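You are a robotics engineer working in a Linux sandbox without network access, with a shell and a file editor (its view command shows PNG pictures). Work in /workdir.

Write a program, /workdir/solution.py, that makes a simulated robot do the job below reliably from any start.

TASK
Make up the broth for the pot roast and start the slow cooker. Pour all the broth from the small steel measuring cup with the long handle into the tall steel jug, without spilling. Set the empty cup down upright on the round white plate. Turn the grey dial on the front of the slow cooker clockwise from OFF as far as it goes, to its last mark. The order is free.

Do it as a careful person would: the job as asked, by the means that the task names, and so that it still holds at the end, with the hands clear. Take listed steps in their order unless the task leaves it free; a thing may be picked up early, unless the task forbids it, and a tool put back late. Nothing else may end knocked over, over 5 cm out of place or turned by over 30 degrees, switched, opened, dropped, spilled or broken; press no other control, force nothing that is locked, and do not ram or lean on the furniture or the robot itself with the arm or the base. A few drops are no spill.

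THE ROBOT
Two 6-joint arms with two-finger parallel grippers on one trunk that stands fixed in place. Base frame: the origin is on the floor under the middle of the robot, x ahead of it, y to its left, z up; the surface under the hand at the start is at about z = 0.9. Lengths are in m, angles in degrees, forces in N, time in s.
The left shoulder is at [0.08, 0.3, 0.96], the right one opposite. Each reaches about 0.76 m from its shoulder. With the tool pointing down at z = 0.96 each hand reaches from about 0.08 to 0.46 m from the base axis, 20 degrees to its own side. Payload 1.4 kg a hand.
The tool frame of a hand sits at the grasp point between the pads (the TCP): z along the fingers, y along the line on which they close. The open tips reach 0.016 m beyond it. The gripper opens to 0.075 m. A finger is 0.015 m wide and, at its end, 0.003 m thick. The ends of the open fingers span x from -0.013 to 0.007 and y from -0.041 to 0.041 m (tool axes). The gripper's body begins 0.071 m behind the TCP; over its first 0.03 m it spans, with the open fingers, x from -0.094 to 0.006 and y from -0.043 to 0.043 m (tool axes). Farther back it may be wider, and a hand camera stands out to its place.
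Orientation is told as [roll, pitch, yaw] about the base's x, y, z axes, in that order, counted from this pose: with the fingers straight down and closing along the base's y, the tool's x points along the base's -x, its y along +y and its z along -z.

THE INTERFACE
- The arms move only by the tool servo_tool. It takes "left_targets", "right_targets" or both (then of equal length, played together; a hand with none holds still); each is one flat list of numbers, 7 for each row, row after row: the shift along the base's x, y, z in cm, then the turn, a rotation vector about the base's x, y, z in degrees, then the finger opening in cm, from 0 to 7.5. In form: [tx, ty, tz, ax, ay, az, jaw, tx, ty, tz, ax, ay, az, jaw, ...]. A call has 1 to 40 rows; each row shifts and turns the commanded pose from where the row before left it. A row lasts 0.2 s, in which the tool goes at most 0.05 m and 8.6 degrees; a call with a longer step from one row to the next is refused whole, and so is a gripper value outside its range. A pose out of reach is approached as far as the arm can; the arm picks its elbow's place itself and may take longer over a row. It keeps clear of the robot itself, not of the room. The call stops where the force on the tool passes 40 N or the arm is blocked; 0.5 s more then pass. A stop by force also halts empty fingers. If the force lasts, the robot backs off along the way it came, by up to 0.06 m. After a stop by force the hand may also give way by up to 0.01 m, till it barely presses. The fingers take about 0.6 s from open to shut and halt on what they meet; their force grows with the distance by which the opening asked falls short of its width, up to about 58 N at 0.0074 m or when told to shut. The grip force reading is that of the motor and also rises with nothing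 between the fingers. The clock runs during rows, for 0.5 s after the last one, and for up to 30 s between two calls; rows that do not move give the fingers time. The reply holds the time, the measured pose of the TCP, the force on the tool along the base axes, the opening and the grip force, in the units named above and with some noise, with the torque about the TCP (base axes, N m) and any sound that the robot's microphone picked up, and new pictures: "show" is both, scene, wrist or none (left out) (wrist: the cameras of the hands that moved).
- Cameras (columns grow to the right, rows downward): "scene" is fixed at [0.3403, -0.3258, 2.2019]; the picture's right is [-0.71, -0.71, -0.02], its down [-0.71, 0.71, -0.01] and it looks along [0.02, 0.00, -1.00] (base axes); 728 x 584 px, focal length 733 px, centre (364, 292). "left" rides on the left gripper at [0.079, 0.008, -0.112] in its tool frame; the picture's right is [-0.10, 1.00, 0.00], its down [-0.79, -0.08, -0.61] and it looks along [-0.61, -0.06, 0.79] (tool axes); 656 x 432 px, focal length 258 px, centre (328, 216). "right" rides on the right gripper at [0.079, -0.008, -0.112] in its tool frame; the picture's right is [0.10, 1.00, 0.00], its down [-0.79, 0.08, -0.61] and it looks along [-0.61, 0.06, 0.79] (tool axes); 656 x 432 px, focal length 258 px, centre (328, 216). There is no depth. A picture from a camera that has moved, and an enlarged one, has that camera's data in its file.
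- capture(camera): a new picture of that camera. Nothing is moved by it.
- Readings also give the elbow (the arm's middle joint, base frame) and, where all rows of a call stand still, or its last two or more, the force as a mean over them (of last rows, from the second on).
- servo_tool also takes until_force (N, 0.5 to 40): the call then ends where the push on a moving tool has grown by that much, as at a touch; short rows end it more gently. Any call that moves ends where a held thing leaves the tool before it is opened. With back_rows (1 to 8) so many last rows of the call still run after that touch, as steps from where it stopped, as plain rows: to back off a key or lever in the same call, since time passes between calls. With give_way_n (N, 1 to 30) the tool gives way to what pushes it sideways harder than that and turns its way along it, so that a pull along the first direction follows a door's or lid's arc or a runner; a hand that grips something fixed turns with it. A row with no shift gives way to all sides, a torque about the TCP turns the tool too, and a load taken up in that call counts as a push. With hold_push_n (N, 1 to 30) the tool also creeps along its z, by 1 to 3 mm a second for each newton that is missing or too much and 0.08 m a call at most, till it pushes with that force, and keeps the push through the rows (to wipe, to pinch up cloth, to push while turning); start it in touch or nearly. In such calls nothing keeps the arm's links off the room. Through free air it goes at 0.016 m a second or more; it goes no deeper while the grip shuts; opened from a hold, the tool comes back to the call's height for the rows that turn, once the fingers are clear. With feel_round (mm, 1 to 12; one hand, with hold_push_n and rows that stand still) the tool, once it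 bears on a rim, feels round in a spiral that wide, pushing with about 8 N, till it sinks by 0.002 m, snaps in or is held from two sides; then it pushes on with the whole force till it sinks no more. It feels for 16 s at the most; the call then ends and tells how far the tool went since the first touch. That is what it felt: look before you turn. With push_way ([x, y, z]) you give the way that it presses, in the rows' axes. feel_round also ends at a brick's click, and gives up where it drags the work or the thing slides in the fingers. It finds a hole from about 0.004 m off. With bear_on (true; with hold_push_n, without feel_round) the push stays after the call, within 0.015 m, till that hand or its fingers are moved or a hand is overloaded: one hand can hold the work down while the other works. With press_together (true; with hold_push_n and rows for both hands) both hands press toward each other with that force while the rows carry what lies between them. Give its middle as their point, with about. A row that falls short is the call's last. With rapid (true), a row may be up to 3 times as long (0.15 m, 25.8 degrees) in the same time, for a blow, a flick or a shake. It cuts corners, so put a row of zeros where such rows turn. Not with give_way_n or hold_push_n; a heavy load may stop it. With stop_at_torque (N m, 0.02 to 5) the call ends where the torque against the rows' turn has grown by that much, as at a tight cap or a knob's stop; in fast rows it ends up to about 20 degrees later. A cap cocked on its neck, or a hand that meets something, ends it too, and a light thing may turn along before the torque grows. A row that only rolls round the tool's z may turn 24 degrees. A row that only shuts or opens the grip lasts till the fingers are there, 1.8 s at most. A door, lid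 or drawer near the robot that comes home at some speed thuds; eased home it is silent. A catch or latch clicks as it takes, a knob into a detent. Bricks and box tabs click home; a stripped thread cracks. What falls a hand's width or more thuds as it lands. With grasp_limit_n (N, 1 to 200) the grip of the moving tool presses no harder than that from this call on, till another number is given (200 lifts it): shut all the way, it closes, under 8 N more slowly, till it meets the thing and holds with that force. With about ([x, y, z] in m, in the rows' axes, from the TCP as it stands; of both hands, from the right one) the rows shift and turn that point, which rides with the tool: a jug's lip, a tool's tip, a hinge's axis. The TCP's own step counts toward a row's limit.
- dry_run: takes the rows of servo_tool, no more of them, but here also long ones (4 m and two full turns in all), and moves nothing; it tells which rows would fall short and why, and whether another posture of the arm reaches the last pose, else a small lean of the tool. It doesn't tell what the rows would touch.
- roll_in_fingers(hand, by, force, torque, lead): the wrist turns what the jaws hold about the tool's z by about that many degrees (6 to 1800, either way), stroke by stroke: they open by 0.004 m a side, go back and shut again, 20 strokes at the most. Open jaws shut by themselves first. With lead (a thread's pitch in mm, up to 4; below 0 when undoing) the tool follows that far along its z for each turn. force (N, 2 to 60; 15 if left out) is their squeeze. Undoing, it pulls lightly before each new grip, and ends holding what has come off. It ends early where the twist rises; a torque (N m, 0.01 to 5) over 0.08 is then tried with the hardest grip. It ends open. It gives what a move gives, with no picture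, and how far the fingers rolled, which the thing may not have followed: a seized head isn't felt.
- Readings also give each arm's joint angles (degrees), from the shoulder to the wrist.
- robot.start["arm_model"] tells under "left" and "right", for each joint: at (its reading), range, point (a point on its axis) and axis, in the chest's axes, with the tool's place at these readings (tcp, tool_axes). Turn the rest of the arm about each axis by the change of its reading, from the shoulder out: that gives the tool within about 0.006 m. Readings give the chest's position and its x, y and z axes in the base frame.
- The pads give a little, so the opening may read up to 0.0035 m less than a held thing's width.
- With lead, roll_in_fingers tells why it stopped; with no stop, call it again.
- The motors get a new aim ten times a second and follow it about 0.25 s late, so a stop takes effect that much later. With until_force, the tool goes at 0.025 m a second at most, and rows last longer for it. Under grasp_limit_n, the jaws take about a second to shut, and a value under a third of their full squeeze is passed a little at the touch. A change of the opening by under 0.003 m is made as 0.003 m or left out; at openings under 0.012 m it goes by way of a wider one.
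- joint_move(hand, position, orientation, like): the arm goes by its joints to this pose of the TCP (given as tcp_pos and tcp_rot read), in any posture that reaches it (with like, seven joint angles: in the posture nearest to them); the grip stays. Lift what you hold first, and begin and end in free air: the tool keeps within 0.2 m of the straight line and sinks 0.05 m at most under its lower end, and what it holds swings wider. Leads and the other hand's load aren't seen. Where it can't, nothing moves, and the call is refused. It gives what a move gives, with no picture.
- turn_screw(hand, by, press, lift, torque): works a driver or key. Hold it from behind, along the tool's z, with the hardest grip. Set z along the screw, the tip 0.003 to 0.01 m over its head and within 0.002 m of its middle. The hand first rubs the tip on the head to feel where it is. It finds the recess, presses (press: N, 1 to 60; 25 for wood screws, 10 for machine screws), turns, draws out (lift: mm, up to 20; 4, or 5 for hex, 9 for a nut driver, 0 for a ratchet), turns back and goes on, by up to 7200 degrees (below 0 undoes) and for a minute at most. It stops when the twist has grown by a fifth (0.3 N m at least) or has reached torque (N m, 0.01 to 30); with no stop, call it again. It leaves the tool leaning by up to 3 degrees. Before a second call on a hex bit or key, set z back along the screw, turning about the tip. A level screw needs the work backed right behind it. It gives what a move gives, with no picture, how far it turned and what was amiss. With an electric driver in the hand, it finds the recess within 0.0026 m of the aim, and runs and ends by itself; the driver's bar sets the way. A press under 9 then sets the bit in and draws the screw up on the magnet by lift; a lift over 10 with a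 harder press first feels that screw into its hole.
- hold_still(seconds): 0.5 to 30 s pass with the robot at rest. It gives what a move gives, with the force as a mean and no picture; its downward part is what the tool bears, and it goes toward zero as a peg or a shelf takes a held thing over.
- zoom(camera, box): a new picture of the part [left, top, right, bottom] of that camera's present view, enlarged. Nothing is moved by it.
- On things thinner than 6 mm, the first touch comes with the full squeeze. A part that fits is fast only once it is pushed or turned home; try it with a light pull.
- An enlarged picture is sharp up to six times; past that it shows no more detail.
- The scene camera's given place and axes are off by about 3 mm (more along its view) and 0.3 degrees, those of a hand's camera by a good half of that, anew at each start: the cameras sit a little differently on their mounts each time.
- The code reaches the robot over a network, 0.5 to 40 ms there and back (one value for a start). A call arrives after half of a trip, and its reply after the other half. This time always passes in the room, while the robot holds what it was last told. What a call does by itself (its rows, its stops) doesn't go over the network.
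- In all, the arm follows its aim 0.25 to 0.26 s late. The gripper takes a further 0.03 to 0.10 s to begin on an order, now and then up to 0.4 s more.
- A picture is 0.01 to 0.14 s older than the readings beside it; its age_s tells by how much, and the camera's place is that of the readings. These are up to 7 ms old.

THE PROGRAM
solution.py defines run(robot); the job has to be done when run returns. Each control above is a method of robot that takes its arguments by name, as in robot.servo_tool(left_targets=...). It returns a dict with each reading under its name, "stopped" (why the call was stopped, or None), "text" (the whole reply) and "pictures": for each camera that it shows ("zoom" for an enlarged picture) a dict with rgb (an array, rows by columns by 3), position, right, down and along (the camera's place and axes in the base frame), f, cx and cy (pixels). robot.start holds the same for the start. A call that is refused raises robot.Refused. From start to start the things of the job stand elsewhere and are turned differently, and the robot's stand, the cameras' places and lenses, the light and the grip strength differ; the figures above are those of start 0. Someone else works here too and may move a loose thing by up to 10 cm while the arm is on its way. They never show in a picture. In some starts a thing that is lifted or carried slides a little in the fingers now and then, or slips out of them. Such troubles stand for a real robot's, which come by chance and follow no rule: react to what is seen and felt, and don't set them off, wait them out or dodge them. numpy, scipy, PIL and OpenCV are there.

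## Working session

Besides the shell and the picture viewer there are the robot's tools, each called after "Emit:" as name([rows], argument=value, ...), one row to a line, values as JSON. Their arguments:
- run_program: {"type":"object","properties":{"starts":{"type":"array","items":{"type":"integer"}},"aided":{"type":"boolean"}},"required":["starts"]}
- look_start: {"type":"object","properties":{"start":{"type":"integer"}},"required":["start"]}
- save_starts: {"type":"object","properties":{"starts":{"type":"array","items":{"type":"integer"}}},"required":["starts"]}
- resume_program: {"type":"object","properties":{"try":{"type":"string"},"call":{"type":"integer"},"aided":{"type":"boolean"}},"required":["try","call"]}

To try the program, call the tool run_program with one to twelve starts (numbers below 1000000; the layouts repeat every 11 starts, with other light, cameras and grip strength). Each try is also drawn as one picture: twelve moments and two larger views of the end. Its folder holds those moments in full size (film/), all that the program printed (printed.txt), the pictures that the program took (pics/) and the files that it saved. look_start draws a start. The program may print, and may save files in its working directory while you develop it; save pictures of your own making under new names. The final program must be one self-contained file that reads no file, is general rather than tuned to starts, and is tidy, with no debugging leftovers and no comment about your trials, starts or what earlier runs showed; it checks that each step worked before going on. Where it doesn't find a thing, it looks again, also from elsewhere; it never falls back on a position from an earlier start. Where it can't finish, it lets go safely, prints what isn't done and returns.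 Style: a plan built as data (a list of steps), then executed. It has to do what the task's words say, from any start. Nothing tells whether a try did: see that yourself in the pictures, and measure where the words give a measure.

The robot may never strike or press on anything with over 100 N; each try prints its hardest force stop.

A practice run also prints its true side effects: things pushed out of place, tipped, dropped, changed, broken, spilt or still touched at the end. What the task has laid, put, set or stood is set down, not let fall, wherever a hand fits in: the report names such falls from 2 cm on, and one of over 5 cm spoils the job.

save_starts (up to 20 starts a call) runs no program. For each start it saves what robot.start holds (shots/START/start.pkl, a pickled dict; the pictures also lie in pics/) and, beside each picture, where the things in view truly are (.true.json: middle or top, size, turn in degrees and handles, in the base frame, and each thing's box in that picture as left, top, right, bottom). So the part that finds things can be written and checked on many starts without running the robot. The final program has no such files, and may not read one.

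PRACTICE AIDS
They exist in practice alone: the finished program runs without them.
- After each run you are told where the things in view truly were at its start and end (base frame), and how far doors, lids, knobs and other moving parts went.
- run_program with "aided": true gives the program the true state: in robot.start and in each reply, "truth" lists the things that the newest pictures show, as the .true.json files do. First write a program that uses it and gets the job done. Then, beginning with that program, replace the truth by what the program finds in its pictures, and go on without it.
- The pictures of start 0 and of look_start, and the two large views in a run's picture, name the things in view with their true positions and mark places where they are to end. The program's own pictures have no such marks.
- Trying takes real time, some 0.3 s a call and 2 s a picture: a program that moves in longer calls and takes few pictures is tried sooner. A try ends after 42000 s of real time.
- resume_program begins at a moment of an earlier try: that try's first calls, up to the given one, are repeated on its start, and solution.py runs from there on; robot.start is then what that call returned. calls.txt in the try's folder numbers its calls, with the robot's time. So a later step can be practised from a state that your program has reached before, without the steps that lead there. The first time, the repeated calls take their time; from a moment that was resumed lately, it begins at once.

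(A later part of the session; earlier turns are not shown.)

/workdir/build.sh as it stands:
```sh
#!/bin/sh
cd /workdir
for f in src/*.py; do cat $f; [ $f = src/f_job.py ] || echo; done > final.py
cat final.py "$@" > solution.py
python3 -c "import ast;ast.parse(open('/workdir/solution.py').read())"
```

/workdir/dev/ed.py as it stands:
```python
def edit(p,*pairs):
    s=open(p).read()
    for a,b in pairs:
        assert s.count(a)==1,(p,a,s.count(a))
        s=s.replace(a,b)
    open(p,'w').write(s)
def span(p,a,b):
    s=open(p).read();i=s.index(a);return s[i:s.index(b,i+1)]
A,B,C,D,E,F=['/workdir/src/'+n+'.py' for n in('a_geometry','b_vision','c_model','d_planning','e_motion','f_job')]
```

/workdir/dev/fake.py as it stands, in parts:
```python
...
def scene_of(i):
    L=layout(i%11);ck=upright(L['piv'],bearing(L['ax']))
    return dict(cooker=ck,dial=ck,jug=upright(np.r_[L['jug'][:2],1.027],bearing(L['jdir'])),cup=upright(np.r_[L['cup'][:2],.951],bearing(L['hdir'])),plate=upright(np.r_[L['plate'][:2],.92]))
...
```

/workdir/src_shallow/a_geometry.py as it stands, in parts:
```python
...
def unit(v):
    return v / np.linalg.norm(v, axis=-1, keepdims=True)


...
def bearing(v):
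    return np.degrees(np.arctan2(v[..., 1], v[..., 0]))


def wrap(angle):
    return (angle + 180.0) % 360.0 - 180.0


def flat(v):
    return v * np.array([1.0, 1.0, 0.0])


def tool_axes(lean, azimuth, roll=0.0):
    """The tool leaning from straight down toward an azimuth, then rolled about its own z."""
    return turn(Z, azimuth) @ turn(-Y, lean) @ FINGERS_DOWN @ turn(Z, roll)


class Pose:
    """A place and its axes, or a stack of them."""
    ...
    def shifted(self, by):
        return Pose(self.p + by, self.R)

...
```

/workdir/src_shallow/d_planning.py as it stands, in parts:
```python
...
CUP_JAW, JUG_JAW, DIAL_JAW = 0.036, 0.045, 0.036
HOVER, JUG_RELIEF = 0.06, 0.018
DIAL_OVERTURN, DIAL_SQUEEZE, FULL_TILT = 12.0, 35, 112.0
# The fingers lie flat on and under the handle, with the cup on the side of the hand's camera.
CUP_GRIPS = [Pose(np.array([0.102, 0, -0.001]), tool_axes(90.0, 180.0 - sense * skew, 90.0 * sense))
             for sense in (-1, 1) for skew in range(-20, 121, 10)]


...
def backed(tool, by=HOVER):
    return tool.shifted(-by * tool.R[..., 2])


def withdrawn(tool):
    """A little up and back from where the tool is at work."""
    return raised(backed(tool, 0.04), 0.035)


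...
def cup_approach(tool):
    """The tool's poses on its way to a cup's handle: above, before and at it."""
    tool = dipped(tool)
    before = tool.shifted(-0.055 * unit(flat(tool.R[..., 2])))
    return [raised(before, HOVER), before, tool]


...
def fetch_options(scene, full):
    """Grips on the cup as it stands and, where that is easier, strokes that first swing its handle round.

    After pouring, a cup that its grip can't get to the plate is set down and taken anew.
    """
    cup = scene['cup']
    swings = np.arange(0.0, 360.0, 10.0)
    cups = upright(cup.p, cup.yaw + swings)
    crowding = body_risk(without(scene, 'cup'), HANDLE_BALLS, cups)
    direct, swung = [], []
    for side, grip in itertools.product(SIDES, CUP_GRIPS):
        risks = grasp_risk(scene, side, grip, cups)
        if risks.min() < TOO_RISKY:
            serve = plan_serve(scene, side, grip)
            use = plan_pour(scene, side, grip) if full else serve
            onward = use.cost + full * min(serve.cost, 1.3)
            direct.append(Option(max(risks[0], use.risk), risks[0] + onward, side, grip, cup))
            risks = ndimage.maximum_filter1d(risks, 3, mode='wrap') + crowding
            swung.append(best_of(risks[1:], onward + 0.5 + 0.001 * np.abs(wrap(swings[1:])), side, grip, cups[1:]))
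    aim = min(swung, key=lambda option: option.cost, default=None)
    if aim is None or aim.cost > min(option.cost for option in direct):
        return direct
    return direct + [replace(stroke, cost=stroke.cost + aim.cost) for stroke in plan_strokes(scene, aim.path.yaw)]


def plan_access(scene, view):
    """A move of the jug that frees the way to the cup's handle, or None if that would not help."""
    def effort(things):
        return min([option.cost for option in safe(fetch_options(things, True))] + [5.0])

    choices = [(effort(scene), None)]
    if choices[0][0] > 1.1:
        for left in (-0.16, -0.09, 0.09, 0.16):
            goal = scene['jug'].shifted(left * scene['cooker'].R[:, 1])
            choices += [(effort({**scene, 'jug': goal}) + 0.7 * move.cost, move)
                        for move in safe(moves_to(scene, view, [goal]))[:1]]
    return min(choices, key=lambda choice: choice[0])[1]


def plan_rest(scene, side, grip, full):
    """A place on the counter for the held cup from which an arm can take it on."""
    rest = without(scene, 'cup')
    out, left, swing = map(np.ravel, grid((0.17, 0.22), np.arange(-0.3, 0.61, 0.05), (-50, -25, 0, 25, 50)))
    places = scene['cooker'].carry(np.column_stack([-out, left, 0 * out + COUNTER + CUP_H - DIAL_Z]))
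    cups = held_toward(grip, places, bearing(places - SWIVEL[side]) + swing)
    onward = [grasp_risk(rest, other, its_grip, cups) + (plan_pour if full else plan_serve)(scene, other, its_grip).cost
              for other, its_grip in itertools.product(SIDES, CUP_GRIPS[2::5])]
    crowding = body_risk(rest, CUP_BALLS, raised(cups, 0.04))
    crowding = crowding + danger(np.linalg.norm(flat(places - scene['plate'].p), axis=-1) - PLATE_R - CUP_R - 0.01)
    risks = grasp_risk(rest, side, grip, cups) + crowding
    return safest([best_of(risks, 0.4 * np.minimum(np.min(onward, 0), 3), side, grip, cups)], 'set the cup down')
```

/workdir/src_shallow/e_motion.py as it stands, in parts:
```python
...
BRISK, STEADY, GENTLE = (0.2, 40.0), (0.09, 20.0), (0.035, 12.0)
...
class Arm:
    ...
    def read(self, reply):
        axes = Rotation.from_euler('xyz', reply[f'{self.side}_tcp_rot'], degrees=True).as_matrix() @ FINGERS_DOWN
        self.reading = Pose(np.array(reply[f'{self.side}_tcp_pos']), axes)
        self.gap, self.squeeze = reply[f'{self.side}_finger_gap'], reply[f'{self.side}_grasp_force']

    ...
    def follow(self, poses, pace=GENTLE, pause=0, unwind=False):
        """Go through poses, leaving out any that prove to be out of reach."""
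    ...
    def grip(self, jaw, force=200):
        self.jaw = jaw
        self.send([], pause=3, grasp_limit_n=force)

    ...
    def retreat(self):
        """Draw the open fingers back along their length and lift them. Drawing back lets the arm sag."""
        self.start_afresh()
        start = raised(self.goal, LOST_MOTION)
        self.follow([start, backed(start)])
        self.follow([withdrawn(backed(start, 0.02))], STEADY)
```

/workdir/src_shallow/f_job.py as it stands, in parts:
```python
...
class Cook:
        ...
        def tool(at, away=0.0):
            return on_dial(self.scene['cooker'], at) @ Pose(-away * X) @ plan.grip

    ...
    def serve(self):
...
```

View /workdir/m.png

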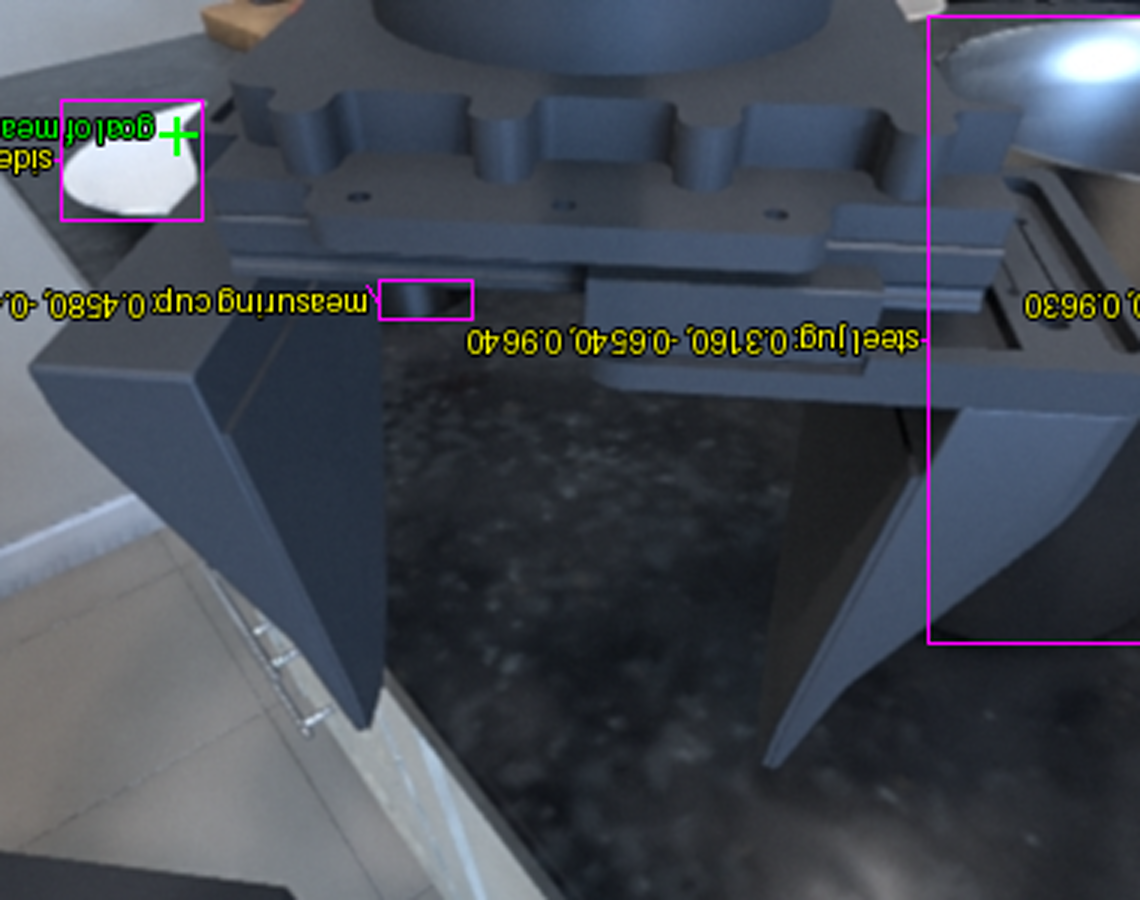

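```bash
cd /workdir; (python3 dev/fake.py 0 1 2 3 4 5 6 7 8 9 10 > /tmp/fake_old.txt 2>&1); cat /tmp/fake_old.txt; python3 - <<'EOF'
exec(open('/workdir/dev/ed.py').read())
edit(D, ("""HOVER, JUG_RELIEF = 0.06, 0.018
""", """HOVER, HANDLE_DEPTH, JUG_RELIEF = 0.06, 0.087, 0.018
"""),
("""# The fingers lie flat on and under the handle, with the cup on the side of the hand's camera.
CUP_GRIPS = [Pose(np.array([0.102, 0, -0.001]), tool_axes(90.0, 180.0 - sense * skew, 90.0 * sense))
             for sense in (-1, 1) for skew in range(-20, 121, 10)]
""", """# The fingers lie flat on and under the whole handle, with the cup on the side of the hand's camera.
CUP_GRIPS = [Pose(np.array([0.081, 0, -0.001]), tool_axes(90.0, 180.0 - sense * skew, 90.0 * sense))
             @ Pose(np.array([0.008, 0, 0.012])) for sense in (-1, 1) for skew in range(-10, 61, 10)]
"""),
("tool.shifted(-0.055 * unit(flat(tool.R[..., 2])))", "tool.shifted(-HANDLE_DEPTH * unit(flat(tool.R[..., 2])))"),
("CUP_GRIPS[2::5]", "CUP_GRIPS[1::4]"))
EOF
python3 dev/fake.py 0 1 2 3 4 5 6 7 8 9 10
```

```text
0 cup:r r0.41 c1.01 phi100 | pour:r r0.00 | jug>[-0.13  0.24]r r0.25 | jug>[-0.13  0.01]r r0.25 serve r0.47 dial r0.36 T131 cpu6 
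1 cup:l r0.36 c0.86 phi40 | pour:l r0.00 | jug>[-0.2   0.27]r r0.19 | jug>[-0.23  0.14]r r0.29 serve r0.49 dial r0.36 T132 cpu6 
2 cup:r r0.35 c0.84 phi40 | pour:r r0.00 | jug>[-0.17 -0.24]r r0.19 | jug>[-0.14  0.03]r r0.19 serve r0.48 dial r0.36 T142 cpu7 
3 jug>[-0.22 -0.05]r r0.19 | cup:r r0.36 c0.90 phi60 | pour:r r0.00 | jug>[-0.2  -0.27]r r0.21 | jug>[-0.22  0.04]r r0.22 serve r0.51 dial r0.72 T175 cpu14 
4 swing:l r0.38 86>156 | cup:r r0.35 c0.85 phi40 | pour:r r0.00 | jug>[-0.2   0.27]r r0.44 | jug>[-0.12  0.12]r r0.66 serve r0.49 dial r0.57 T173 cpu17 
5 swing:r r0.31 5>60 | swing:l r0.20 60>120 | cup:r r0.36 c0.86 phi60 | pour:r r0.00 | jug>[-0.2   0.24]r r0.35 | jug>[-0.15  0.06]r r0.32 serve r0.49 dial r0.57 T198 cpu24 
6 cup:r r0.37 c0.88 phi30 | pour:r r0.00 | jug>[-0.17  0.27]l r0.31 | jug>[-0.2   0.09]r r0.24 serve r0.50 dial r0.36 T144 cpu7 
7 swing:l r0.14 -3>-63 | cup:r r0.36 c0.86 phi60 | pour:r r0.00 | jug>[-0.13 -0.21]r r0.32 | jug>[-0.12 -0.04]r r0.34 serve r0.49 dial r0.72 T176 cpu27 
8 cup:l r0.35 c0.86 phi70 | pour:l r0.01 | jug>[-0.2  -0.24]r r0.21 | jug>[-0.21  0.07]r r0.21 serve r0.50 dial r0.72 T144 cpu6 
9 cup:r r0.36 c0.85 phi40 | pour:r r0.00 | jug>[-0.2   0.24]r r0.25 | jug>[-0.17 -0.  ]r r0.20 serve r0.48 dial r0.54 T148 cpu6 
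10 jug>[-0.18 -0.09]r r0.20 | cup:r r0.37 c0.89 phi80 | pour:r r0.00 | jug>[-0.2   0.24]r r0.42 | jug>[-0.18  0.  ]r r0.31 serve r0.52 dial r0.57 T177 cpu12 
0 jug>[-0.13 -0.15]r r0.30 | cup:r r0.50 c1.25 phi60 | pour:r r0.00 | jug>[-0.2   0.24]r r0.21 | jug>[-0.13  0.01]r r0.26 serve r0.75 dial r0.36 T158 cpu14 
1 cup:r r0.45 c1.12 phi20 | pour:r r0.01 | jug>[-0.2   0.27]r r0.19 | jug>[-0.23  0.14]r r0.29 serve r0.67 dial r0.36 T131 cpu6 
2 cup:r r0.43 c1.10 phi20 | pour:r r0.00 | jug>[-0.17 -0.24]r r0.19 | jug>[-0.14  0.03]r r0.19 serve r0.67 dial r0.36 T145 cpu8 
3 jug>[-0.22 -0.05]r r0.19 | cup:r r0.44 c1.32 phi40 | pour:r r0.00 | jug>[-0.2  -0.27]r r0.21 | jug>[-0.22  0.04]r r0.22 serve r0.74 dial r0.72 T176 cpu13 
4 swing:l r0.38 86>166 | cup:r r0.43 c1.12 phi20 | pour:r r0.00 | jug>[-0.2   0.27]r r0.44 | jug>[-0.12  0.12]r r0.66 serve r0.68 dial r0.57 T175 cpu15 
5 swing:r r0.31 5>78 | swing:l r0.12 78>158 | cup:r r0.43 c1.11 phi20 | pour:r r0.00 | jug>[-0.2   0.24]r r0.35 | jug>[-0.15  0.06]r r0.32 serve r0.68 dial r0.57 T203 cpu19 
6 cup:r r0.43 c1.11 phi20 | pour:r r0.00 | jug>[-0.17  0.27]l r0.31 | jug>[-0.2   0.09]r r0.24 serve r0.67 dial r0.36 T147 cpu7 
7 swing:l r0.14 -3>-53 | cup:r r0.43 c1.20 phi60 | pour:r r0.00 | jug>[-0.13 -0.21]r r0.32 | jug>[-0.12 -0.04]r r0.34 serve r0.75 dial r0.72 T177 cpu24 
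8 cup:l r0.42 c1.18 phi50 | pour:l r0.00 | jug>[-0.2  -0.24]r r0.21 | jug>[-0.21  0.07]r r0.21 serve r0.75 dial r0.72 T144 cpu7 
9 cup:r r0.43 c1.10 phi20 | pour:r r0.00 | jug>[-0.2   0.24]r r0.25 | jug>[-0.17 -0.  ]r r0.20 serve r0.67 dial r0.54 T148 cpu8 
10 jug>[-0.18 -0.16]r r0.20 | cup:r r0.64 c1.38 phi50 | pour:r r0.00 | jug>[-0.2  -0.27]r r0.27HIDDEN | jug>[-0.18  0.  ]r r0.26 serve r0.74 dial r0.57 T173 cpu11 
```

```bash
cd /workdir; python3 - <<'EOF'
exec(open('/workdir/dev/ed.py').read())
edit(E, ("""        self.follow([start, backed(start)])
        self.follow([withdrawn(backed(start, 0.02))], STEADY)
""", """        self.follow([start, backed(start, HANDLE_DEPTH)])
        self.follow([withdrawn(backed(start, HANDLE_DEPTH - 0.02))], STEADY)
"""))
edit(D, ("if choices[0][0] > 1.1:", "if choices[0][0] > 1.4:"),
        ("full * min(serve.cost, 1.3)", "full * min(serve.cost, 1.5)"))
EOF
cat > /tmp/opt.py <<'EOF'
import sys; sys.argv=sys.argv[:1]
exec(open('/workdir/dev/fake.py').read().split("if __name__")[0])
for i in (0,3,10,8):
    S=scene_of(i)
    o=sorted(fetch_options(S,True),key=lambda o:o.cost)[:6]
    print(i,[(x.side[0],round(float(x.risk),2),round(float(x.cost),2), 'swing' if x.grip is None else round(float(abs(wrap(bearing(x.grip.R[:,2])-180))))) for x in o])
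EOF
python3 /tmp/opt.py; python3 dev/fake.py 0 1 3 10; ./build.sh dev/trace.py
```

```text
0 [('r', 0.09, 2.07, 'swing'), ('r', 0.12, 2.12, 'swing'), ('r', 51.5, 52.25, 50), ('r', 68.58, 69.33, 60), ('l', 518.14, 520.12, 'swing'), ('l', 518.19, 520.19, 'swing')]
3 [('l', 0.51, 2.33, 'swing'), ('l', 0.32, 2.52, 'swing'), ('r', 1.15, 2.91, 'swing'), ('r', 0.87, 3.07, 'swing'), ('r', 3.42, 4.52, 60), ('r', 3.64, 4.6, 50)]
10 [('r', 1.49, 3.36, 'swing'), ('l', 37.69, 39.57, 'swing'), ('r', 64.25, 64.95, 30), ('r', 68.51, 69.25, 50), ('r', 87.86, 88.61, 60), ('r', 151.22, 151.89, 20)]
8 [('l', 0.42, 1.18, 50), ('l', 0.43, 1.18, 60), ('l', 0.57, 1.32, 10), ('l', 0.64, 1.38, 40), ('l', 0.81, 1.54, 0), ('l', 0.93, 1.66, 0)]
0 jug>[-0.13 -0.15]r r0.30 | cup:r r0.50 c1.25 phi60 | pour:r r0.00 | jug>[-0.2   0.24]r r0.21 | jug>[-0.13  0.01]r r0.26 serve r0.75 dial r0.36 T162 cpu13 {'let_go:q4'}
1 cup:r r0.45 c1.12 phi20 | pour:r r0.01 | jug>[-0.2   0.27]r r0.19 | jug>[-0.23  0.14]r r0.29 serve r0.67 dial r0.36 T132 cpu5 
3 jug>[-0.22 -0.05]r r0.19 | cup:r r0.44 c1.32 phi40 | pour:r r0.00 | jug>[-0.2  -0.27]r r0.21 | jug>[-0.22  0.04]r r0.22 serve r0.74 dial r0.72 T179 cpu12 
10 jug>[-0.18 -0.16]r r0.20 | cup:r r0.64 c1.38 phi50 | pour:r r0.00 | jug>[-0.2  -0.27]r r0.27HIDDEN | jug>[-0.18  0.  ]r r0.26 serve r0.74 dial r0.57 T175 cpu11 
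```

Emit:
run_program(starts=[155,153,136,109,154,150], aided=true)

```text
start 155: the program ran to its end; ended at 169 s after 113 calls; force stops 0; side effects: none; picture: runs/038_start155/film.png
truly, at the start (base frame, m): measuring cup middle [0.45, -0.119, 0.926], turned 163.0 degrees; steel jug middle [0.466, -0.283, 0.964], turned 83.0 degrees; side plate middle [0.542, 0.141, 0.91], turned 78.0 degrees; heat dial middle [0.686, -0.405, 0.972], turned to -60.0 degrees (shut -60.0, open 60.0); top drawer unit drawer middle [0.612, 0.162, 0.779], slid to 0.0 (shut 0.0, open 0.475); left pantry cupboard door middle [0.414, -0.301, 0.511], turned to 0.0 degrees (shut 0.0, open 108.0); second drawer unit drawer middle [0.612, 0.162, 0.635], slid to 0.0 (shut 0.0, open 0.475); timer key middle [0.695, -0.469, 0.963], slid to -0.0 (shut 0.0, open 0.002); clear key middle [0.695, -0.508, 0.963], slid to -0.0 (shut 0.0, open 0.002)
truly, at the end (base frame, m): measuring cup middle [0.506, 0.123, 0.932], turned -147.0 degrees; steel jug middle [0.464, -0.285, 0.964], turned 82.0 degrees; side plate middle [0.542, 0.141, 0.91], turned 78.0 degrees; heat dial middle [0.686, -0.405, 0.972], turned to 60.0 degrees (shut -60.0, open 60.0)
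truly, parts that move: heat dial turns from -60 (shut) to 60 (open) degrees: -60 at the start, -60 to 60 on the way, 60 at the end; top drawer unit drawer slides from 0 (shut) to 475 (open) mm: 0 at the start, 0 to 0 on the way, 0 at the end; left pantry cupboard door turns from 0 (shut) to 108 (open) degrees: 0 at the start, 0 to 0 on the way, 0 at the end; second drawer unit drawer slides from 0 (shut) to 475 (open) mm: 0 at the start, 0 to 0 on the way, 0 at the end; timer key slides from 0 (shut) to 2 (open) mm: -0 at the start, -0 to -0 on the way, -0 at the end; clear key slides from 0 (shut) to 2 (open) mm: -0 at the start, -0 to -0 on the way, -0 at the end; dial turns from 0 (shut) to 355 (open) degrees: 0 at the start, 0 to 0 on the way, 0 at the end

start 153: the program ran to its end; ended at 237 s after 141 calls; force stops 0; side effects: none; picture: runs/038_start153/film.png
truly, at the start (base frame, m): measuring cup middle [0.691, -0.033, 0.926], turned -85.0 degrees; steel jug middle [0.603, -0.23, 0.964], turned -74.0 degrees; side plate middle [0.585, 0.201, 0.91], turned -88.0 degrees; heat dial middle [0.786, -0.255, 0.972], turned to -60.0 degrees (shut -60.0, open 60.0); top drawer unit drawer middle [0.712, 0.312, 0.779], slid to 0.0 (shut 0.0, open 0.475); second drawer unit drawer middle [0.712, 0.312, 0.635], slid to 0.0 (shut 0.0, open 0.475); left pantry cupboard door middle [0.514, -0.151, 0.511], turned to 0.0 degrees (shut 0.0, open 108.0); right pantry cupboard door middle [0.514, -0.449, 0.511], turned to 0.0 degrees (shut 0.0, open 108.0)
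truly, at the end (base frame, m): measuring cup middle [0.591, 0.157, 0.932], turned -82.0 degrees; steel jug middle [0.6, -0.226, 0.964], turned -72.0 degrees; side plate middle [0.585, 0.201, 0.91], turned -88.0 degrees; heat dial middle [0.786, -0.255, 0.972], turned to 60.0 degrees (shut -60.0, open 60.0)
truly, parts that move: heat dial turns from -60 (shut) to 60 (open) degrees: -60 at the start, -60 to 60 on the way, 60 at the end; top drawer unit drawer slides from 0 (shut) to 475 (open) mm: 0 at the start, 0 to 0 on the way, 0 at the end; second drawer unit drawer slides from 0 (shut) to 475 (open) mm: 0 at the start, 0 to 0 on the way, 0 at the end; left pantry cupboard door turns from 0 (shut) to 108 (open) degrees: 0 at the start, 0 to 0 on the way, 0 at the end; right pantry cupboard door turns from 0 (shut) to 108 (open) degrees: 0 at the start, 0 to 0 on the way, 0 at the end; timer key slides from 0 (shut) to 2 (open) mm: -0 at the start, -0 to -0 on the way, -0 at the end; clear key slides from 0 (shut) to 2 (open) mm: -0 at the start, -0 to -0 on the way, -0 at the end; dial turns from 0 (shut) to 355 (open) degrees: 0 at the start, 0 to 0 on the way, 0 at the end

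start 136: the program ran to its end; ended at 239 s after 140 calls; force stops 0; side effects: none; picture: runs/038_start136/film.png
truly, at the start (base frame, m): measuring cup middle [0.649, 0.073, 0.926], turned 86.0 degrees; steel jug middle [0.675, -0.16, 0.964], turned 89.0 degrees; side plate middle [0.61, 0.282, 0.91], turned 85.0 degrees; heat dial middle [0.786, -0.255, 0.972], turned to -60.0 degrees (shut -60.0, open 60.0); top drawer unit drawer middle [0.712, 0.312, 0.779], slid to 0.0 (shut 0.0, open 0.475); second drawer unit drawer middle [0.712, 0.312, 0.635], slid to 0.0 (shut 0.0, open 0.475); red potato middle [0.813, 0.294, 0.939], turned -45.0 degrees; left pantry cupboard door middle [0.514, -0.151, 0.511], turned to 0.0 degrees (shut 0.0, open 108.0); right pantry cupboard door middle [0.514, -0.449, 0.511], turned to 0.0 degrees (shut 0.0, open 108.0); red potato middle [0.828, 0.391, 0.939], turned -61.0 degrees
truly, at the end (base frame, m): measuring cup middle [0.576, 0.259, 0.932], turned -145.0 degrees; steel jug middle [0.674, -0.165, 0.964], turned 83.0 degrees; side plate middle [0.61, 0.282, 0.91], turned 85.0 degrees; heat dial middle [0.786, -0.255, 0.972], turned to 60.0 degrees (shut -60.0, open 60.0)
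truly, parts that move: heat dial turns from -60 (shut) to 60 (open) degrees: -60 at the start, -60 to 60 on the way, 60 at the end; top drawer unit drawer slides from 0 (shut) to 475 (open) mm: 0 at the start, 0 to 0 on the way, 0 at the end; second drawer unit drawer slides from 0 (shut) to 475 (open) mm: 0 at the start, 0 to 0 on the way, 0 at the end; left pantry cupboard door turns from 0 (shut) to 108 (open) degrees: 0 at the start, 0 to 0 on the way, 0 at the end; right pantry cupboard door turns from 0 (shut) to 108 (open) degrees: 0 at the start, 0 to 0 on the way, 0 at the end; dial turns from 0 (shut) to 355 (open) degrees: 0 at the start, 0 to 0 on the way, 0 at the end; timer key slides from 0 (shut) to 2 (open) mm: -0 at the start, -0 to -0 on the way, -0 at the end; clear key slides from 0 (shut) to 2 (open) mm: -0 at the start, -0 to -0 on the way, -0 at the end

start 109: the program ran to its end; ended at 324 s after 217 calls; force stops 0; side effects: none; picture: runs/038_start109/film.png
truly, at the start (base frame, m): measuring cup middle [0.691, -0.033, 0.926], turned -85.0 degrees; steel jug middle [0.603, -0.23, 0.964], turned -74.0 degrees; side plate middle [0.585, 0.201, 0.91], turned -88.0 degrees; heat dial middle [0.786, -0.255, 0.972], turned to -60.0 degrees (shut -60.0, open 60.0); top drawer unit drawer middle [0.712, 0.312, 0.779], slid to 0.0 (shut 0.0, open 0.475); second drawer unit drawer middle [0.712, 0.312, 0.635], slid to 0.0 (shut 0.0, open 0.475); timer key middle [0.795, -0.319, 0.963], slid to -0.0 (shut 0.0, open 0.002); clear key middle [0.795, -0.358, 0.963], slid to -0.0 (shut 0.0, open 0.002); red potato middle [0.813, 0.301, 0.939], turned -45.0 degrees; left pantry cupboard door middle [0.514, -0.151,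 0.511], turned to 0.0 degrees (shut 0.0, open 108.0); right pantry cupboard door middle [0.514, -0.449, 0.511], turned to 0.0 degrees (shut 0.0, open 108.0); red potato middle [0.828, 0.398, 0.939], turned -61.0 degrees
truly, at the end (base frame, m): measuring cup middle [0.597, 0.162, 0.932], turned -77.0 degrees; steel jug middle [0.604, -0.232, 0.964], turned -79.0 degrees; side plate middle [0.585, 0.201, 0.91], turned -88.0 degrees; heat dial middle [0.786, -0.255, 0.972], turned to 60.0 degrees (shut -60.0, open 60.0)
truly, parts that move: heat dial turns from -60 (shut) to 60 (open) degrees: -60 at the start, -60 to 60 on the way, 60 at the end; top drawer unit drawer slides from 0 (shut) to 475 (open) mm: 0 at the start, 0 to 0 on the way, 0 at the end; second drawer unit drawer slides from 0 (shut) to 475 (open) mm: 0 at the start, 0 to 0 on the way, 0 at the end; timer key slides from 0 (shut) to 2 (open) mm: -0 at the start, -0 to -0 on the way, -0 at the end; clear key slides from 0 (shut) to 2 (open) mm: -0 at the start, -0 to -0 on the way, -0 at the end; left pantry cupboard door turns from 0 (shut) to 108 (open) degrees: 0 at the start, 0 to 0 on the way, 0 at the end; right pantry cupboard door turns from 0 (shut) to 108 (open) degrees: 0 at the start, 0 to 0 on the way, 0 at the end; dial turns from 0 (shut) to 355 (open) degrees: 0 at the start, 0 to 0 on the way, 0 at the end

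start 154: the program ran to its end; ended at 216 s after 135 calls; force stops 0; side effects: none; picture: runs/038_start154/film.png
truly, at the start (base frame, m): measuring cup middle [0.458, -0.442, 0.926], turned -95.0 degrees; steel jug middle [0.316, -0.654, 0.964], turned 159.0 degrees; side plate middle [0.6, -0.249, 0.91], turned 45.0 degrees; heat dial middle [0.375, -0.736, 0.972], turned to -60.0 degrees (shut -60.0, open 60.0); timer key middle [0.337, -0.788, 0.963], slid to -0.0 (shut 0.0, open 0.002); onion piece middle [0.405, -0.824, 1.066], turned -51.0 degrees; onion piece middle [0.461, -0.775, 1.065], turned 153.0 degrees; onion piece middle [0.407, -0.857, 1.066], turned -173.0 degrees
truly, at the end (base frame, m): measuring cup middle [0.583, -0.286, 0.932], turned -113.0 degrees; steel jug middle [0.305, -0.652, 0.964], turned 155.0 degrees; side plate middle [0.6, -0.249, 0.91], turned 45.0 degrees; heat dial middle [0.375, -0.736, 0.972], turned to 60.0 degrees (shut -60.0, open 60.0); clear key middle [0.309, -0.815, 0.963], slid to -0.0 (shut 0.0, open 0.002)
truly, parts that move: heat dial turns from -60 (shut) to 60 (open) degrees: -60 at the start, -60 to 60 on the way, 60 at the end; timer key slides from 0 (shut) to 2 (open) mm: -0 at the start, -0 to -0 on the way, -0 at the end; clear key slides from 0 (shut) to 2 (open) mm: -0 at the start, -0 to -0 on the way, -0 at the end; dial turns from 0 (shut) to 355 (open) degrees: 0 at the start, 0 to 0 on the way, 0 at the end; top drawer unit drawer slides from 0 (shut) to 475 (open) mm: 0 at the start, 0 to 0 on the way, 0 at the end; second drawer unit drawer slides from 0 (shut) to 475 (open) mm: 0 at the start, 0 to 0 on the way, 0 at the end

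start 150: the program ran to its end; ended at 238 s after 137 calls; force stops 0; side effects: none; picture: runs/038_start150/film.png
truly, at the start (base frame, m): measuring cup middle [0.605, 0.074, 0.926], turned -3.0 degrees; steel jug middle [0.659, -0.257, 0.964], turned 39.0 degrees; side plate middle [0.594, 0.272, 0.91], turned -170.0 degrees; heat dial middle [0.786, -0.205, 0.972], turned to -60.0 degrees (shut -60.0, open 60.0); top drawer unit drawer middle [0.712, 0.362, 0.779], slid to 0.0 (shut 0.0, open 0.475); right pantry cupboard door middle [0.514, -0.399, 0.511], turned to 0.0 degrees (shut 0.0, open 108.0); second drawer unit drawer middle [0.712, 0.362, 0.635], slid to 0.0 (shut 0.0, open 0.475); red potato middle [0.813, 0.339, 0.939], turned -45.0 degrees; left pantry cupboard door middle [0.514, -0.101, 0.511], turned to 0.0 degrees (shut 0.0, open 108.0)
truly, at the end (base frame, m): measuring cup middle [0.577, 0.231, 0.932], turned -113.0 degrees; steel jug middle [0.66, -0.261, 0.964], turned 37.0 degrees; side plate middle [0.594, 0.272, 0.91], turned -170.0 degrees; heat dial middle [0.786, -0.205, 0.972], turned to 60.0 degrees (shut -60.0, open 60.0)
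truly, parts that move: heat dial turns from -60 (shut) to 60 (open) degrees: -60 at the start, -60 to 60 on the way, 60 at the end; top drawer unit drawer slides from 0 (shut) to 475 (open) mm: 0 at the start, 0 to 0 on the way, 0 at the end; right pantry cupboard door turns from 0 (shut) to 108 (open) degrees: 0 at the start, 0 to 0 on the way, 0 at the end; second drawer unit drawer slides from 0 (shut) to 475 (open) mm: 0 at the start, 0 to 0 on the way, 0 at the end; left pantry cupboard door turns from 0 (shut) to 108 (open) degrees: 0 at the start, 0 to 0 on the way, 0 at the end; dial turns from 0 (shut) to 355 (open) degrees: 0 at the start, 0 to 0 on the way, 0 at the end; timer key slides from 0 (shut) to 2 (open) mm: -0 at the start, -0 to -0 on the way, -0 at the end; clear key slides from 0 (shut) to 2 (open) mm: -0 at the start, -0 to -0 on the way, -0 at the end
```

```bash
cd /workdir; grep -n -E 'STEP|TROUBLE|safest|lift_cup|swing|rest_cup|recover|put_down|line_up|find_rim' runs/038_start109/trace.txt | cut -c1-170; echo; for s in 155 153; do echo == $s; awk '/lift_cup/{p=1} /STEP make room/{p=0} p' runs/038_start$s/trace.txt | grep -v -E ' (park|travel|locate|confirm)( [a-z0-9.]*)?$' | sed 's/ F \[[^]]*\] \[[^]]*\]//; s/  */ /g; s/ jug (.*//' | cut -c1-150; done
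```

```text
1:   0.0 STEP raise the hands
10:   9.2 STEP find the cooker, jug, cup and plate
30:   9.2 STEP pour the broth into the jug
62:  33.3 put_down
79:  44.8    safest take the cup: right risk 0.68 cost 1.43 lean 90 at [ 0.068  0.006 -0.001]
80:  44.8 lift_cup
109:  69.4    safest pour: right risk 0.00 cost 0.00 lean 90 at [ 0.068  0.006 -0.001]
116:  81.8    find_rim [ 0.584 -0.441  1.098] yaw -1 merit 0.52
117:  81.8    line_up [-0.002  0.011  0.   ]
123:  95.4    find_rim [ 0.587 -0.454  1.117] yaw 3 merit 0.35
124:  95.4 STEP set the empty cup on the plate
134: 110.9    find_rim [0.58  0.203 0.994] yaw 2 merit 0.59
135: 110.9    line_up [-0.003 -0.004  0.   ]
136: 110.9 put_down
153: 128.8    find_rim [0.584 0.209 0.957] yaw 2 merit 0.58
154: 128.8 STEP make room in front of the dial
158: 128.8    safest reach the dial: right risk 0.52 cost 0.52 lean 70 at [-0.028 -0.     0.003]
159: 128.8    safest move the jug aside: right risk 0.22 cost 1.50 lean 48 at [-0.044  0.029 -0.012]
181: 145.5 put_down
285: 207.3 STEP turn the dial to its last mark
286: 207.3    safest reach the dial: right risk 0.52 cost 0.52 lean 70 at [-0.028 -0.     0.003]
311: 239.8 STEP put the jug back
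405: 291.2    safest put the jug back: right risk 0.22 cost 0.24 lean 48 at [ 0.045 -0.027 -0.012]
427: 309.5 put_down
444: 322.9 STEP see that the cup still stands on the plate
449: 322.9    find_rim [0.584 0.209 0.957] yaw 0 merit 0.57
450: 322.9 STEP take the hands clear

== 155
 8.4 lift_cup
 17.9 r # 14 22 [ 0.436 -0.117 1.031] err [2. 1. 5.] [ 0.7 0. -0.1] gap 0.036 0.1 
 17.9 confirm cup 0.008
 17.9 pic p10_sz # 15 cup ([0.45, -0.119, 0.926], 163.0, 0)
 17.9 cup [ 0.492 -0.127 0.951] yaw 137 merit 0.51
 17.9 confirm jug 0.02
 17.9 pic p11_sz # 16 cup ([0.45, -0.119, 0.926], 163.0, 0)
 17.9 jug [ 0.469 -0.257 1.027] yaw -96 merit 0.58
 17.9 confirm plate 0.02
 17.9 pic p12_sz # 17 cup ([0.45, -0.119, 0.926], 163.0, 0)
 17.9 plate [0.545 0.148 0.92 ] yaw -2 merit 0.53
 17.9 pic p13_r # 18 cup ([0.45, -0.119, 0.926], 163.0, 0)
 17.9 sight merit 0.71 shift [ 4.862 -5.554 -2.645] turn [-0.6 -0.7 0.7]
 17.9 learn [ 0.5 -0.4 -0.5 0.9 0.7 0.7] [-3. 3. 0.]
 21.6 r # 19 10 [ 0.339 -0.113 0.968] err [-1. 1. -2.] [-0.5 0.1 0.3] gap 0.036 0.3 
 22.5 r # 20 2 [ 0.339 -0.113 0.958] err [-1. 1. -2.] [-0.7 0.2 0.2] gap 0.036 0.1 
 23.3 r # 21 1 [ 0.34 -0.115 0.959] err [-1. -1. -1.] [-0.3 0. 0. ] gap 0.036 0.0 
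 24.2 r # 22 2 [ 0.34 -0.115 0.95 ] err [-0. -1. -0.] [ 0.1 -0.2 0.1] gap 0.036 0.1 
 24.2 pic p14_sz # 23 cup ([0.45, -0.119, 0.926], 163.0, 0)
 24.2 cup [ 0.492 -0.126 0.951] yaw 163 merit 0.87
 27.8 r # 24 13 [ 0.425 -0.111 0.95 ] err [-2. -1. 0.] [ 0.7 -0.4 0.1] gap 0.036 0.0 
 28.5 r # 25 1 [ 0.428 -0.11 0.949] err [ 1. -0. -1.] [-0.2 0.1 0. ] gap 0.036 0.1 
 30.0 r # 26 3 [ 0.431 -0.109 0.956] err [3. 1. 6.] [ 0.1 -0.9 -0.3] gap 0.002 52.7 
 31.0 r # 27 2 [ 0.428 -0.109 0.958] err [ 1. 1. -4.] [-0.5 0.3 0.4] gap 0.002 53.2 
 32.3 r # 28 4 [ 0.426 -0.111 0.968] err [ -1. -2. -17.] [-1.8 3.3 0.4] gap 0.002 53.2 
 33.4 r # 29 3 [ 0.426 -0.112 0.982] err [-1. -2. -3.] [-0.4 0.2 -0.5] gap 0.002 53.0 
 34.2 r # 30 1 [ 0.427 -0.11 0.984] err [-0. -0. -1.] [-0.1 -0.1 -0.3] gap 0.002 52.8 
 34.2 safest pour: right risk 0.01 cost 0.01 lean 90 at [ 0.067 0.003 -0.001]
 39.0 r # 31 20 [ 0.4 -0.192 1.098] err [1. 3. 1.] [-0.3 0.4 0.1] gap 0.002 53.6 
 39.7 r # 32 1 [ 0.4 -0.192 1.098] err [2. 3. 1.] [-0.2 0.3 0.1] gap 0.002 52.9 
 40.4 r # 33 1 [ 0.399 -0.193 1.094] err [ 0. 2. -3.] [-0.1 0.5 -0. ] gap 0.002 53.2 
 41.1 r # 34 1 [ 0.399 -0.196 1.097] err [ 1. -1. 0.] [ 0.2 -0.2 -0. ] gap 0.002 52.7 
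 41.1 pic p15_sz # 35 cup ([0.419, -0.204, 1.073], 170.0, 2)
 41.1 find_rim [ 0.462 -0.206 1.098] yaw 2 merit 0.64
 41.1 line_up [-0.003 0.002 0. ]
 42.1 r # 36 1 [ 0.401 -0.199 1.098] err [-0. -1. 1.] [ 0.4 -0.4 -0.1] gap 0.002 52.9 
 49.8 r # 37 36 [ 0.41 -0.3 1.111] err [-2. -2. 11.] [ 1. 2.6 -2.9] gap 0.0016 53.0 
 53.8 r # 38 17 [ 0.401 -0.2 1.109] err [-0. -2. 12.] [ 1.7 -1.8 -0.2] gap 0.0016 53.3 
 53.8 pic p16_sz # 39 cup ([0.422, -0.209, 1.086], 169.0, 4)
 53.8 find_rim [ 0.465 -0.212 1.112] yaw 1 merit 0.57
 53.8 STEP set the empty cup on the plate
 53.8 pic p17_sz # 40 cup ([0.422, -0.209, 1.086], 169.0, 4)
 53.8 plate [0.545 0.148 0.92 ] yaw -1 merit 0.53
 61.9 r # 41 36 [0.485 0.117 1.005] err [ 0. -3. 14.] [ 2. -0.6 -0.5] gap 0.0016 52.9 
 62.7 r # 42 1 [0.485 0.117 1.004] err [ 0. -3. 13.] [ 2. -0.6 -0.5] gap 0.0016 52.4 
 63.6 r # 43 2 [0.484 0.119 0.992] err [-0. -0. 1.] [1.1 0.1 0.2] gap 0.0016 52.6 
 63.6 pic p18_sz # 44 cup ([0.504, 0.122, 0.963], -148.0, 2)
 63.6 find_rim [0.54 0.148 0.993] yaw 4 merit 0.63
 63.6 line_up [-0.004 -0.001 0. ]
 63.6 put_down
 64.9 r # 45 3 [0.485 0.12 0.969] err [-4. -0. -3.] [ 0.8 -0.4 0.5] gap 0.0016 53.1 
 65.6 r # 46 1 [0.489 0.122 0.971] err [-0. 2. -1.] [0.1 0.1 0.2] gap 0.0016 53.1 
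 66.8 r # 47 3 [0.489 0.121 0.969] err [-0. 1. 7.] [1.2 0.7 0.2] gap 0.0016 52.7 
 67.5 r # 48 1 [0.489 0.122 0.968] err [-0. 2. 11.] [1.7 0.2 0.2] gap 0.0016 53.1 
 68.2 r # 49 1 [0.489 0.122 0.968] err [0. 2. 5.] [1.7 0.2 0.2] gap 0.0016 52.8 
 68.2 let_go
 69.5 r # 50 3 [0.489 0.121 0.964] err [-0. 1. 1.] [1.2 1.1 0.1] gap 0.0356 0.1 
 73.1 r # 51 15 [0.428 0.062 0.976] err [ 2. -0. -9.] [-1.3 1.2 0.2] gap 0.0356 0.0 
 74.2 r # 52 3 [0.412 0.049 1.017] err [ 1. 0. -5.] [-0.3 0.5 0.1] gap 0.0356 0.0 
 80.3 r # 53 27 [ 0.17 -0.491 1.114] err [-0. -1. -6.] [ 1. -0.1 0.4] gap 0.0356 0.0 
 80.3 pic p19_sz # 54 cup ([0.506, 0.123, 0.932], -147.0, 0)
 80.3 plate [0.545 0.148 0.92 ] yaw 2 merit 0.51
 80.3 pic p20_sz # 55 cup ([0.506, 0.123, 0.932], -147.0, 0)
 80.3 find_rim [0.542 0.152 0.957] yaw 2 merit 0.61
== 153
 47.3 lift_cup
 55.2 r # 35 31 [ 0.662 -0.016 1.03 ] err [-4. 1. 4.] [ 0.2 -0. 0.5] gap 0.036 0.1 
 55.2 confirm cup 0.008
 55.2 pic p15_sz # 36 cup ([0.691, -0.033, 0.926], -85.0, 0)
 55.2 cup [0.688 0.015 0.951] yaw -85 merit 0.91
 55.2 confirm jug 0.02
 55.2 pic p16_sz # 37 cup ([0.691, -0.033, 0.926], -85.0, 0)
 55.2 jug [ 0.606 -0.404 1.027] yaw 114 merit 0.58
 55.2 confirm plate 0.02
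 55.2 pic p17_sz # 38 cup ([0.691, -0.033, 0.926], -85.0, 0)
 55.2 plate [0.586 0.205 0.92 ] yaw 2 merit 0.67
 55.2 pic p18_r # 39 cup ([0.691, -0.033, 0.926], -85.0, 0)
 55.2 sight merit 0.55 shift [11.523 8.306 -5.223] turn [1.3 2.4 1. ]
 55.2 learn [ 0.7 -0.9 1. -1.7 2. -1. ] [-12. 1. -0.]
 58.7 r # 40 9 [ 0.632 -0.1 0.969] err [ 3. 3. -1.] [-0.3 0. -0.4] gap 0.036 0.0 
 59.6 r # 41 2 [ 0.632 -0.099 0.961] err [3. 3. 1.] [-0.2 -0.2 -0.5] gap 0.036 0.1 
 60.3 r # 42 1 [ 0.629 -0.101 0.958] err [-0. 1. -2.] [-0.1 -0.1 0.3] gap 0.036 0.0 
 61.2 r # 43 2 [ 0.629 -0.102 0.951] err [-0. 0. 1.] [-0.2 0.1 0.4] gap 0.036 0.1 
 61.2 pic p19_sz # 44 cup ([0.691, -0.033, 0.926], -85.0, 0)
 61.2 cup [0.688 0.015 0.951] yaw -85 merit 0.94
 64.7 r # 45 13 [ 0.697 -0.055 0.948] err [-4. -2. -2.] [ 0.1 -0. 0.6] gap 0.036 0.0 
 65.5 r # 46 1 [ 0.701 -0.051 0.951] err [0. 1. 1.] [ 0.2 0. -0. ] gap 0.036 0.2 
 66.9 r # 47 3 [ 0.702 -0.051 0.958] err [2. 1. 8.] [ 1. -1.2 -0.1] gap 0.0009 56.9 
 67.6 r # 48 1 [ 0.702 -0.051 0.958] err [ 2. 1. -4.] [ 0.6 -0.2 -0.2] gap 0.0012 56.9 
 68.9 r # 49 4 [ 0.7 -0.052 0.959] err [ -0. 0. -26.] [-1.8 3.6 -0.4] gap 0.0012 57.2 
 70.2 r # 50 4 [ 0.701 -0.053 0.967] err [ 1. -1. -18.] [-1. 2.2 -0.2] gap 0.0012 57.4 
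 71.6 r # 51 3 [ 0.701 -0.052 0.976] err [ 1. 0. -9.] [-0.3 0.8 0.2] gap 0.0012 56.4 
 72.5 r # 52 2 [ 0.7 -0.051 0.987] err [-0. 1. 2.] [ 0. -0.4 0.1] gap 0.0012 56.8 
 72.5 safest pour: right risk 0.00 cost 0.00 lean 90 at [ 0.068 0.006 -0.001]
 81.2 r # 53 40 [ 0.571 -0.498 1.157] err [14. 10. 60.] [-0.7 -1.3 1.7] gap 0.0006 57.0 
 83.0 r # 54 5 [ 0.557 -0.505 1.126] err [-0. 3. 29.] [-1.5 -2.4 0.5] gap 0.0006 56.5 
 83.7 r # 55 1 [ 0.557 -0.505 1.126] err [-0. 3. 29.] [-1.5 -2.5 0.4] gap 0.0006 57.1 
 85.2 r # 56 5 [ 0.557 -0.508 1.098] err [0. 0. 1.] [ 0.1 -0.3 0.1] gap 0.0006 57.0 
 85.2 pic p20_sz # 57 cup ([0.567, -0.479, 1.074], -132.0, 0)
 85.2 find_rim [ 0.597 -0.439 1.099] yaw 3 merit 0.72
 85.2 line_up [0.001 0.013 0. ]
 86.2 r # 58 2 [ 0.555 -0.521 1.091] err [-2. 0. -6.] [ 0.5 0.3 -0.4] gap 0.0006 57.1 
 87.0 r # 59 1 [ 0.557 -0.522 1.099] err [ 1. -1. 2.] [ 0.2 -0.1 -0.1] gap 0.0006 56.7 
 94.7 r # 60 36 [ 0.59 -0.355 1.156] err [ 2. -1. 10.] [0.8 2.4 2.4] gap 0.0003 57.0 
 98.6 r # 61 17 [ 0.558 -0.52 1.113] err [ 1. 1. 16.] [-0.6 -1.7 0.3] gap 0.0003 56.2 
 98.6 pic p21_sz # 62 cup ([0.568, -0.492, 1.088], -131.0, 2)
 98.6 find_rim [ 0.596 -0.451 1.114] yaw -0 merit 0.56
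 98.6 STEP set the empty cup on the plate
 98.6 pic p22_sz # 63 cup ([0.568, -0.492, 1.088], -131.0, 2)
 98.6 plate [0.586 0.205 0.92 ] yaw 1 merit 0.68
 107.6 r # 64 40 [0.654 0.024 1.151] err [ 46. -116. 160.] [ 1.5 -1.3 -8.3] gap 0.0003 57.3 
 112.2 r # 65 20 [0.61 0.14 1.008] err [ 2. -0. 17.] [ 1.4 -1.6 0.3] gap 0.0003 57.4 
 112.9 r # 66 1 [0.61 0.14 1.008] err [ 2. -0. 17.] [ 1.4 -1.6 0.3] gap 0.0003 56.6 
 114.0 r # 67 3 [0.608 0.139 0.993] err [ 0. -2. 2.] [ 0.4 -0.3 -0.1] gap 0.0003 57.1 
 114.7 r # 68 1 [0.608 0.14 0.99 ] err [-0. -1. -1.] [ 0. 0.1 -0.1] gap 0.0003 56.7 
 114.7 pic p23_sz # 69 cup ([0.597, 0.157, 0.959], -83.0, 1)
 114.7 find_rim [0.593 0.202 0.991] yaw 1 merit 0.69
 114.7 line_up [ 0.007 -0.002 0. ]
 114.7 put_down
 116.0 r # 70 3 [0.603 0.142 0.969] err [ 3. -2. -3.] [ 0.9 -0.7 -0.2] gap 0.0003 57.4 
 116.7 r # 71 1 [0.602 0.142 0.97 ] err [ 1. -1. -2.] [-0.2 0.2 -0.2] gap 0.0003 57.0 
 117.8 r # 72 3 [0.602 0.143 0.969] err [ 2. -0. 7.] [-0.1 0.1 -0.3] gap 0.0003 56.4 
 118.5 r # 73 1 [0.603 0.143 0.968] err [ 2. 0. 11.] [ 0.2 -0.3 -0.2] gap 0.0003 57.1 
 119.3 r # 74 1 [0.603 0.143 0.969] err [2. 0. 6.] [ 0.2 -0.3 -0.2] gap 0.0003 57.3 
 119.3 let_go
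 120.6 r # 75 3 [0.602 0.143 0.964] err [ 2. -0. 1.] [-0.8 0.2 -0.3] gap 0.0362 0.0 
 124.1 r # 76 15 [0.539 0.088 0.97 ] err [ -0. 4. -16.] [-1.1 1.8 -0.2] gap 0.0362 0.0 
 125.2 r # 77 3 [0.527 0.074 1.012] err [ 2. 5. -11.] [-0.4 0.8 -0.2] gap 0.0362 0.0 
 132.3 r # 78 32 [ 0.174 -0.489 1.111] err [ 4. 1. -9.] [-0.6 1.1 -0.4] gap 0.0362 0.1 
 132.3 pic p24_sz # 79 cup ([0.591, 0.157, 0.932], -82.0, 0)
 132.3 plate [0.586 0.205 0.92 ] yaw 2 merit 0.63
 132.3 pic p25_sz # 80 cup ([0.591, 0.157, 0.932], -82.0, 0)
 132.3 find_rim [0.585 0.203 0.957] yaw 2 merit 0.59
```

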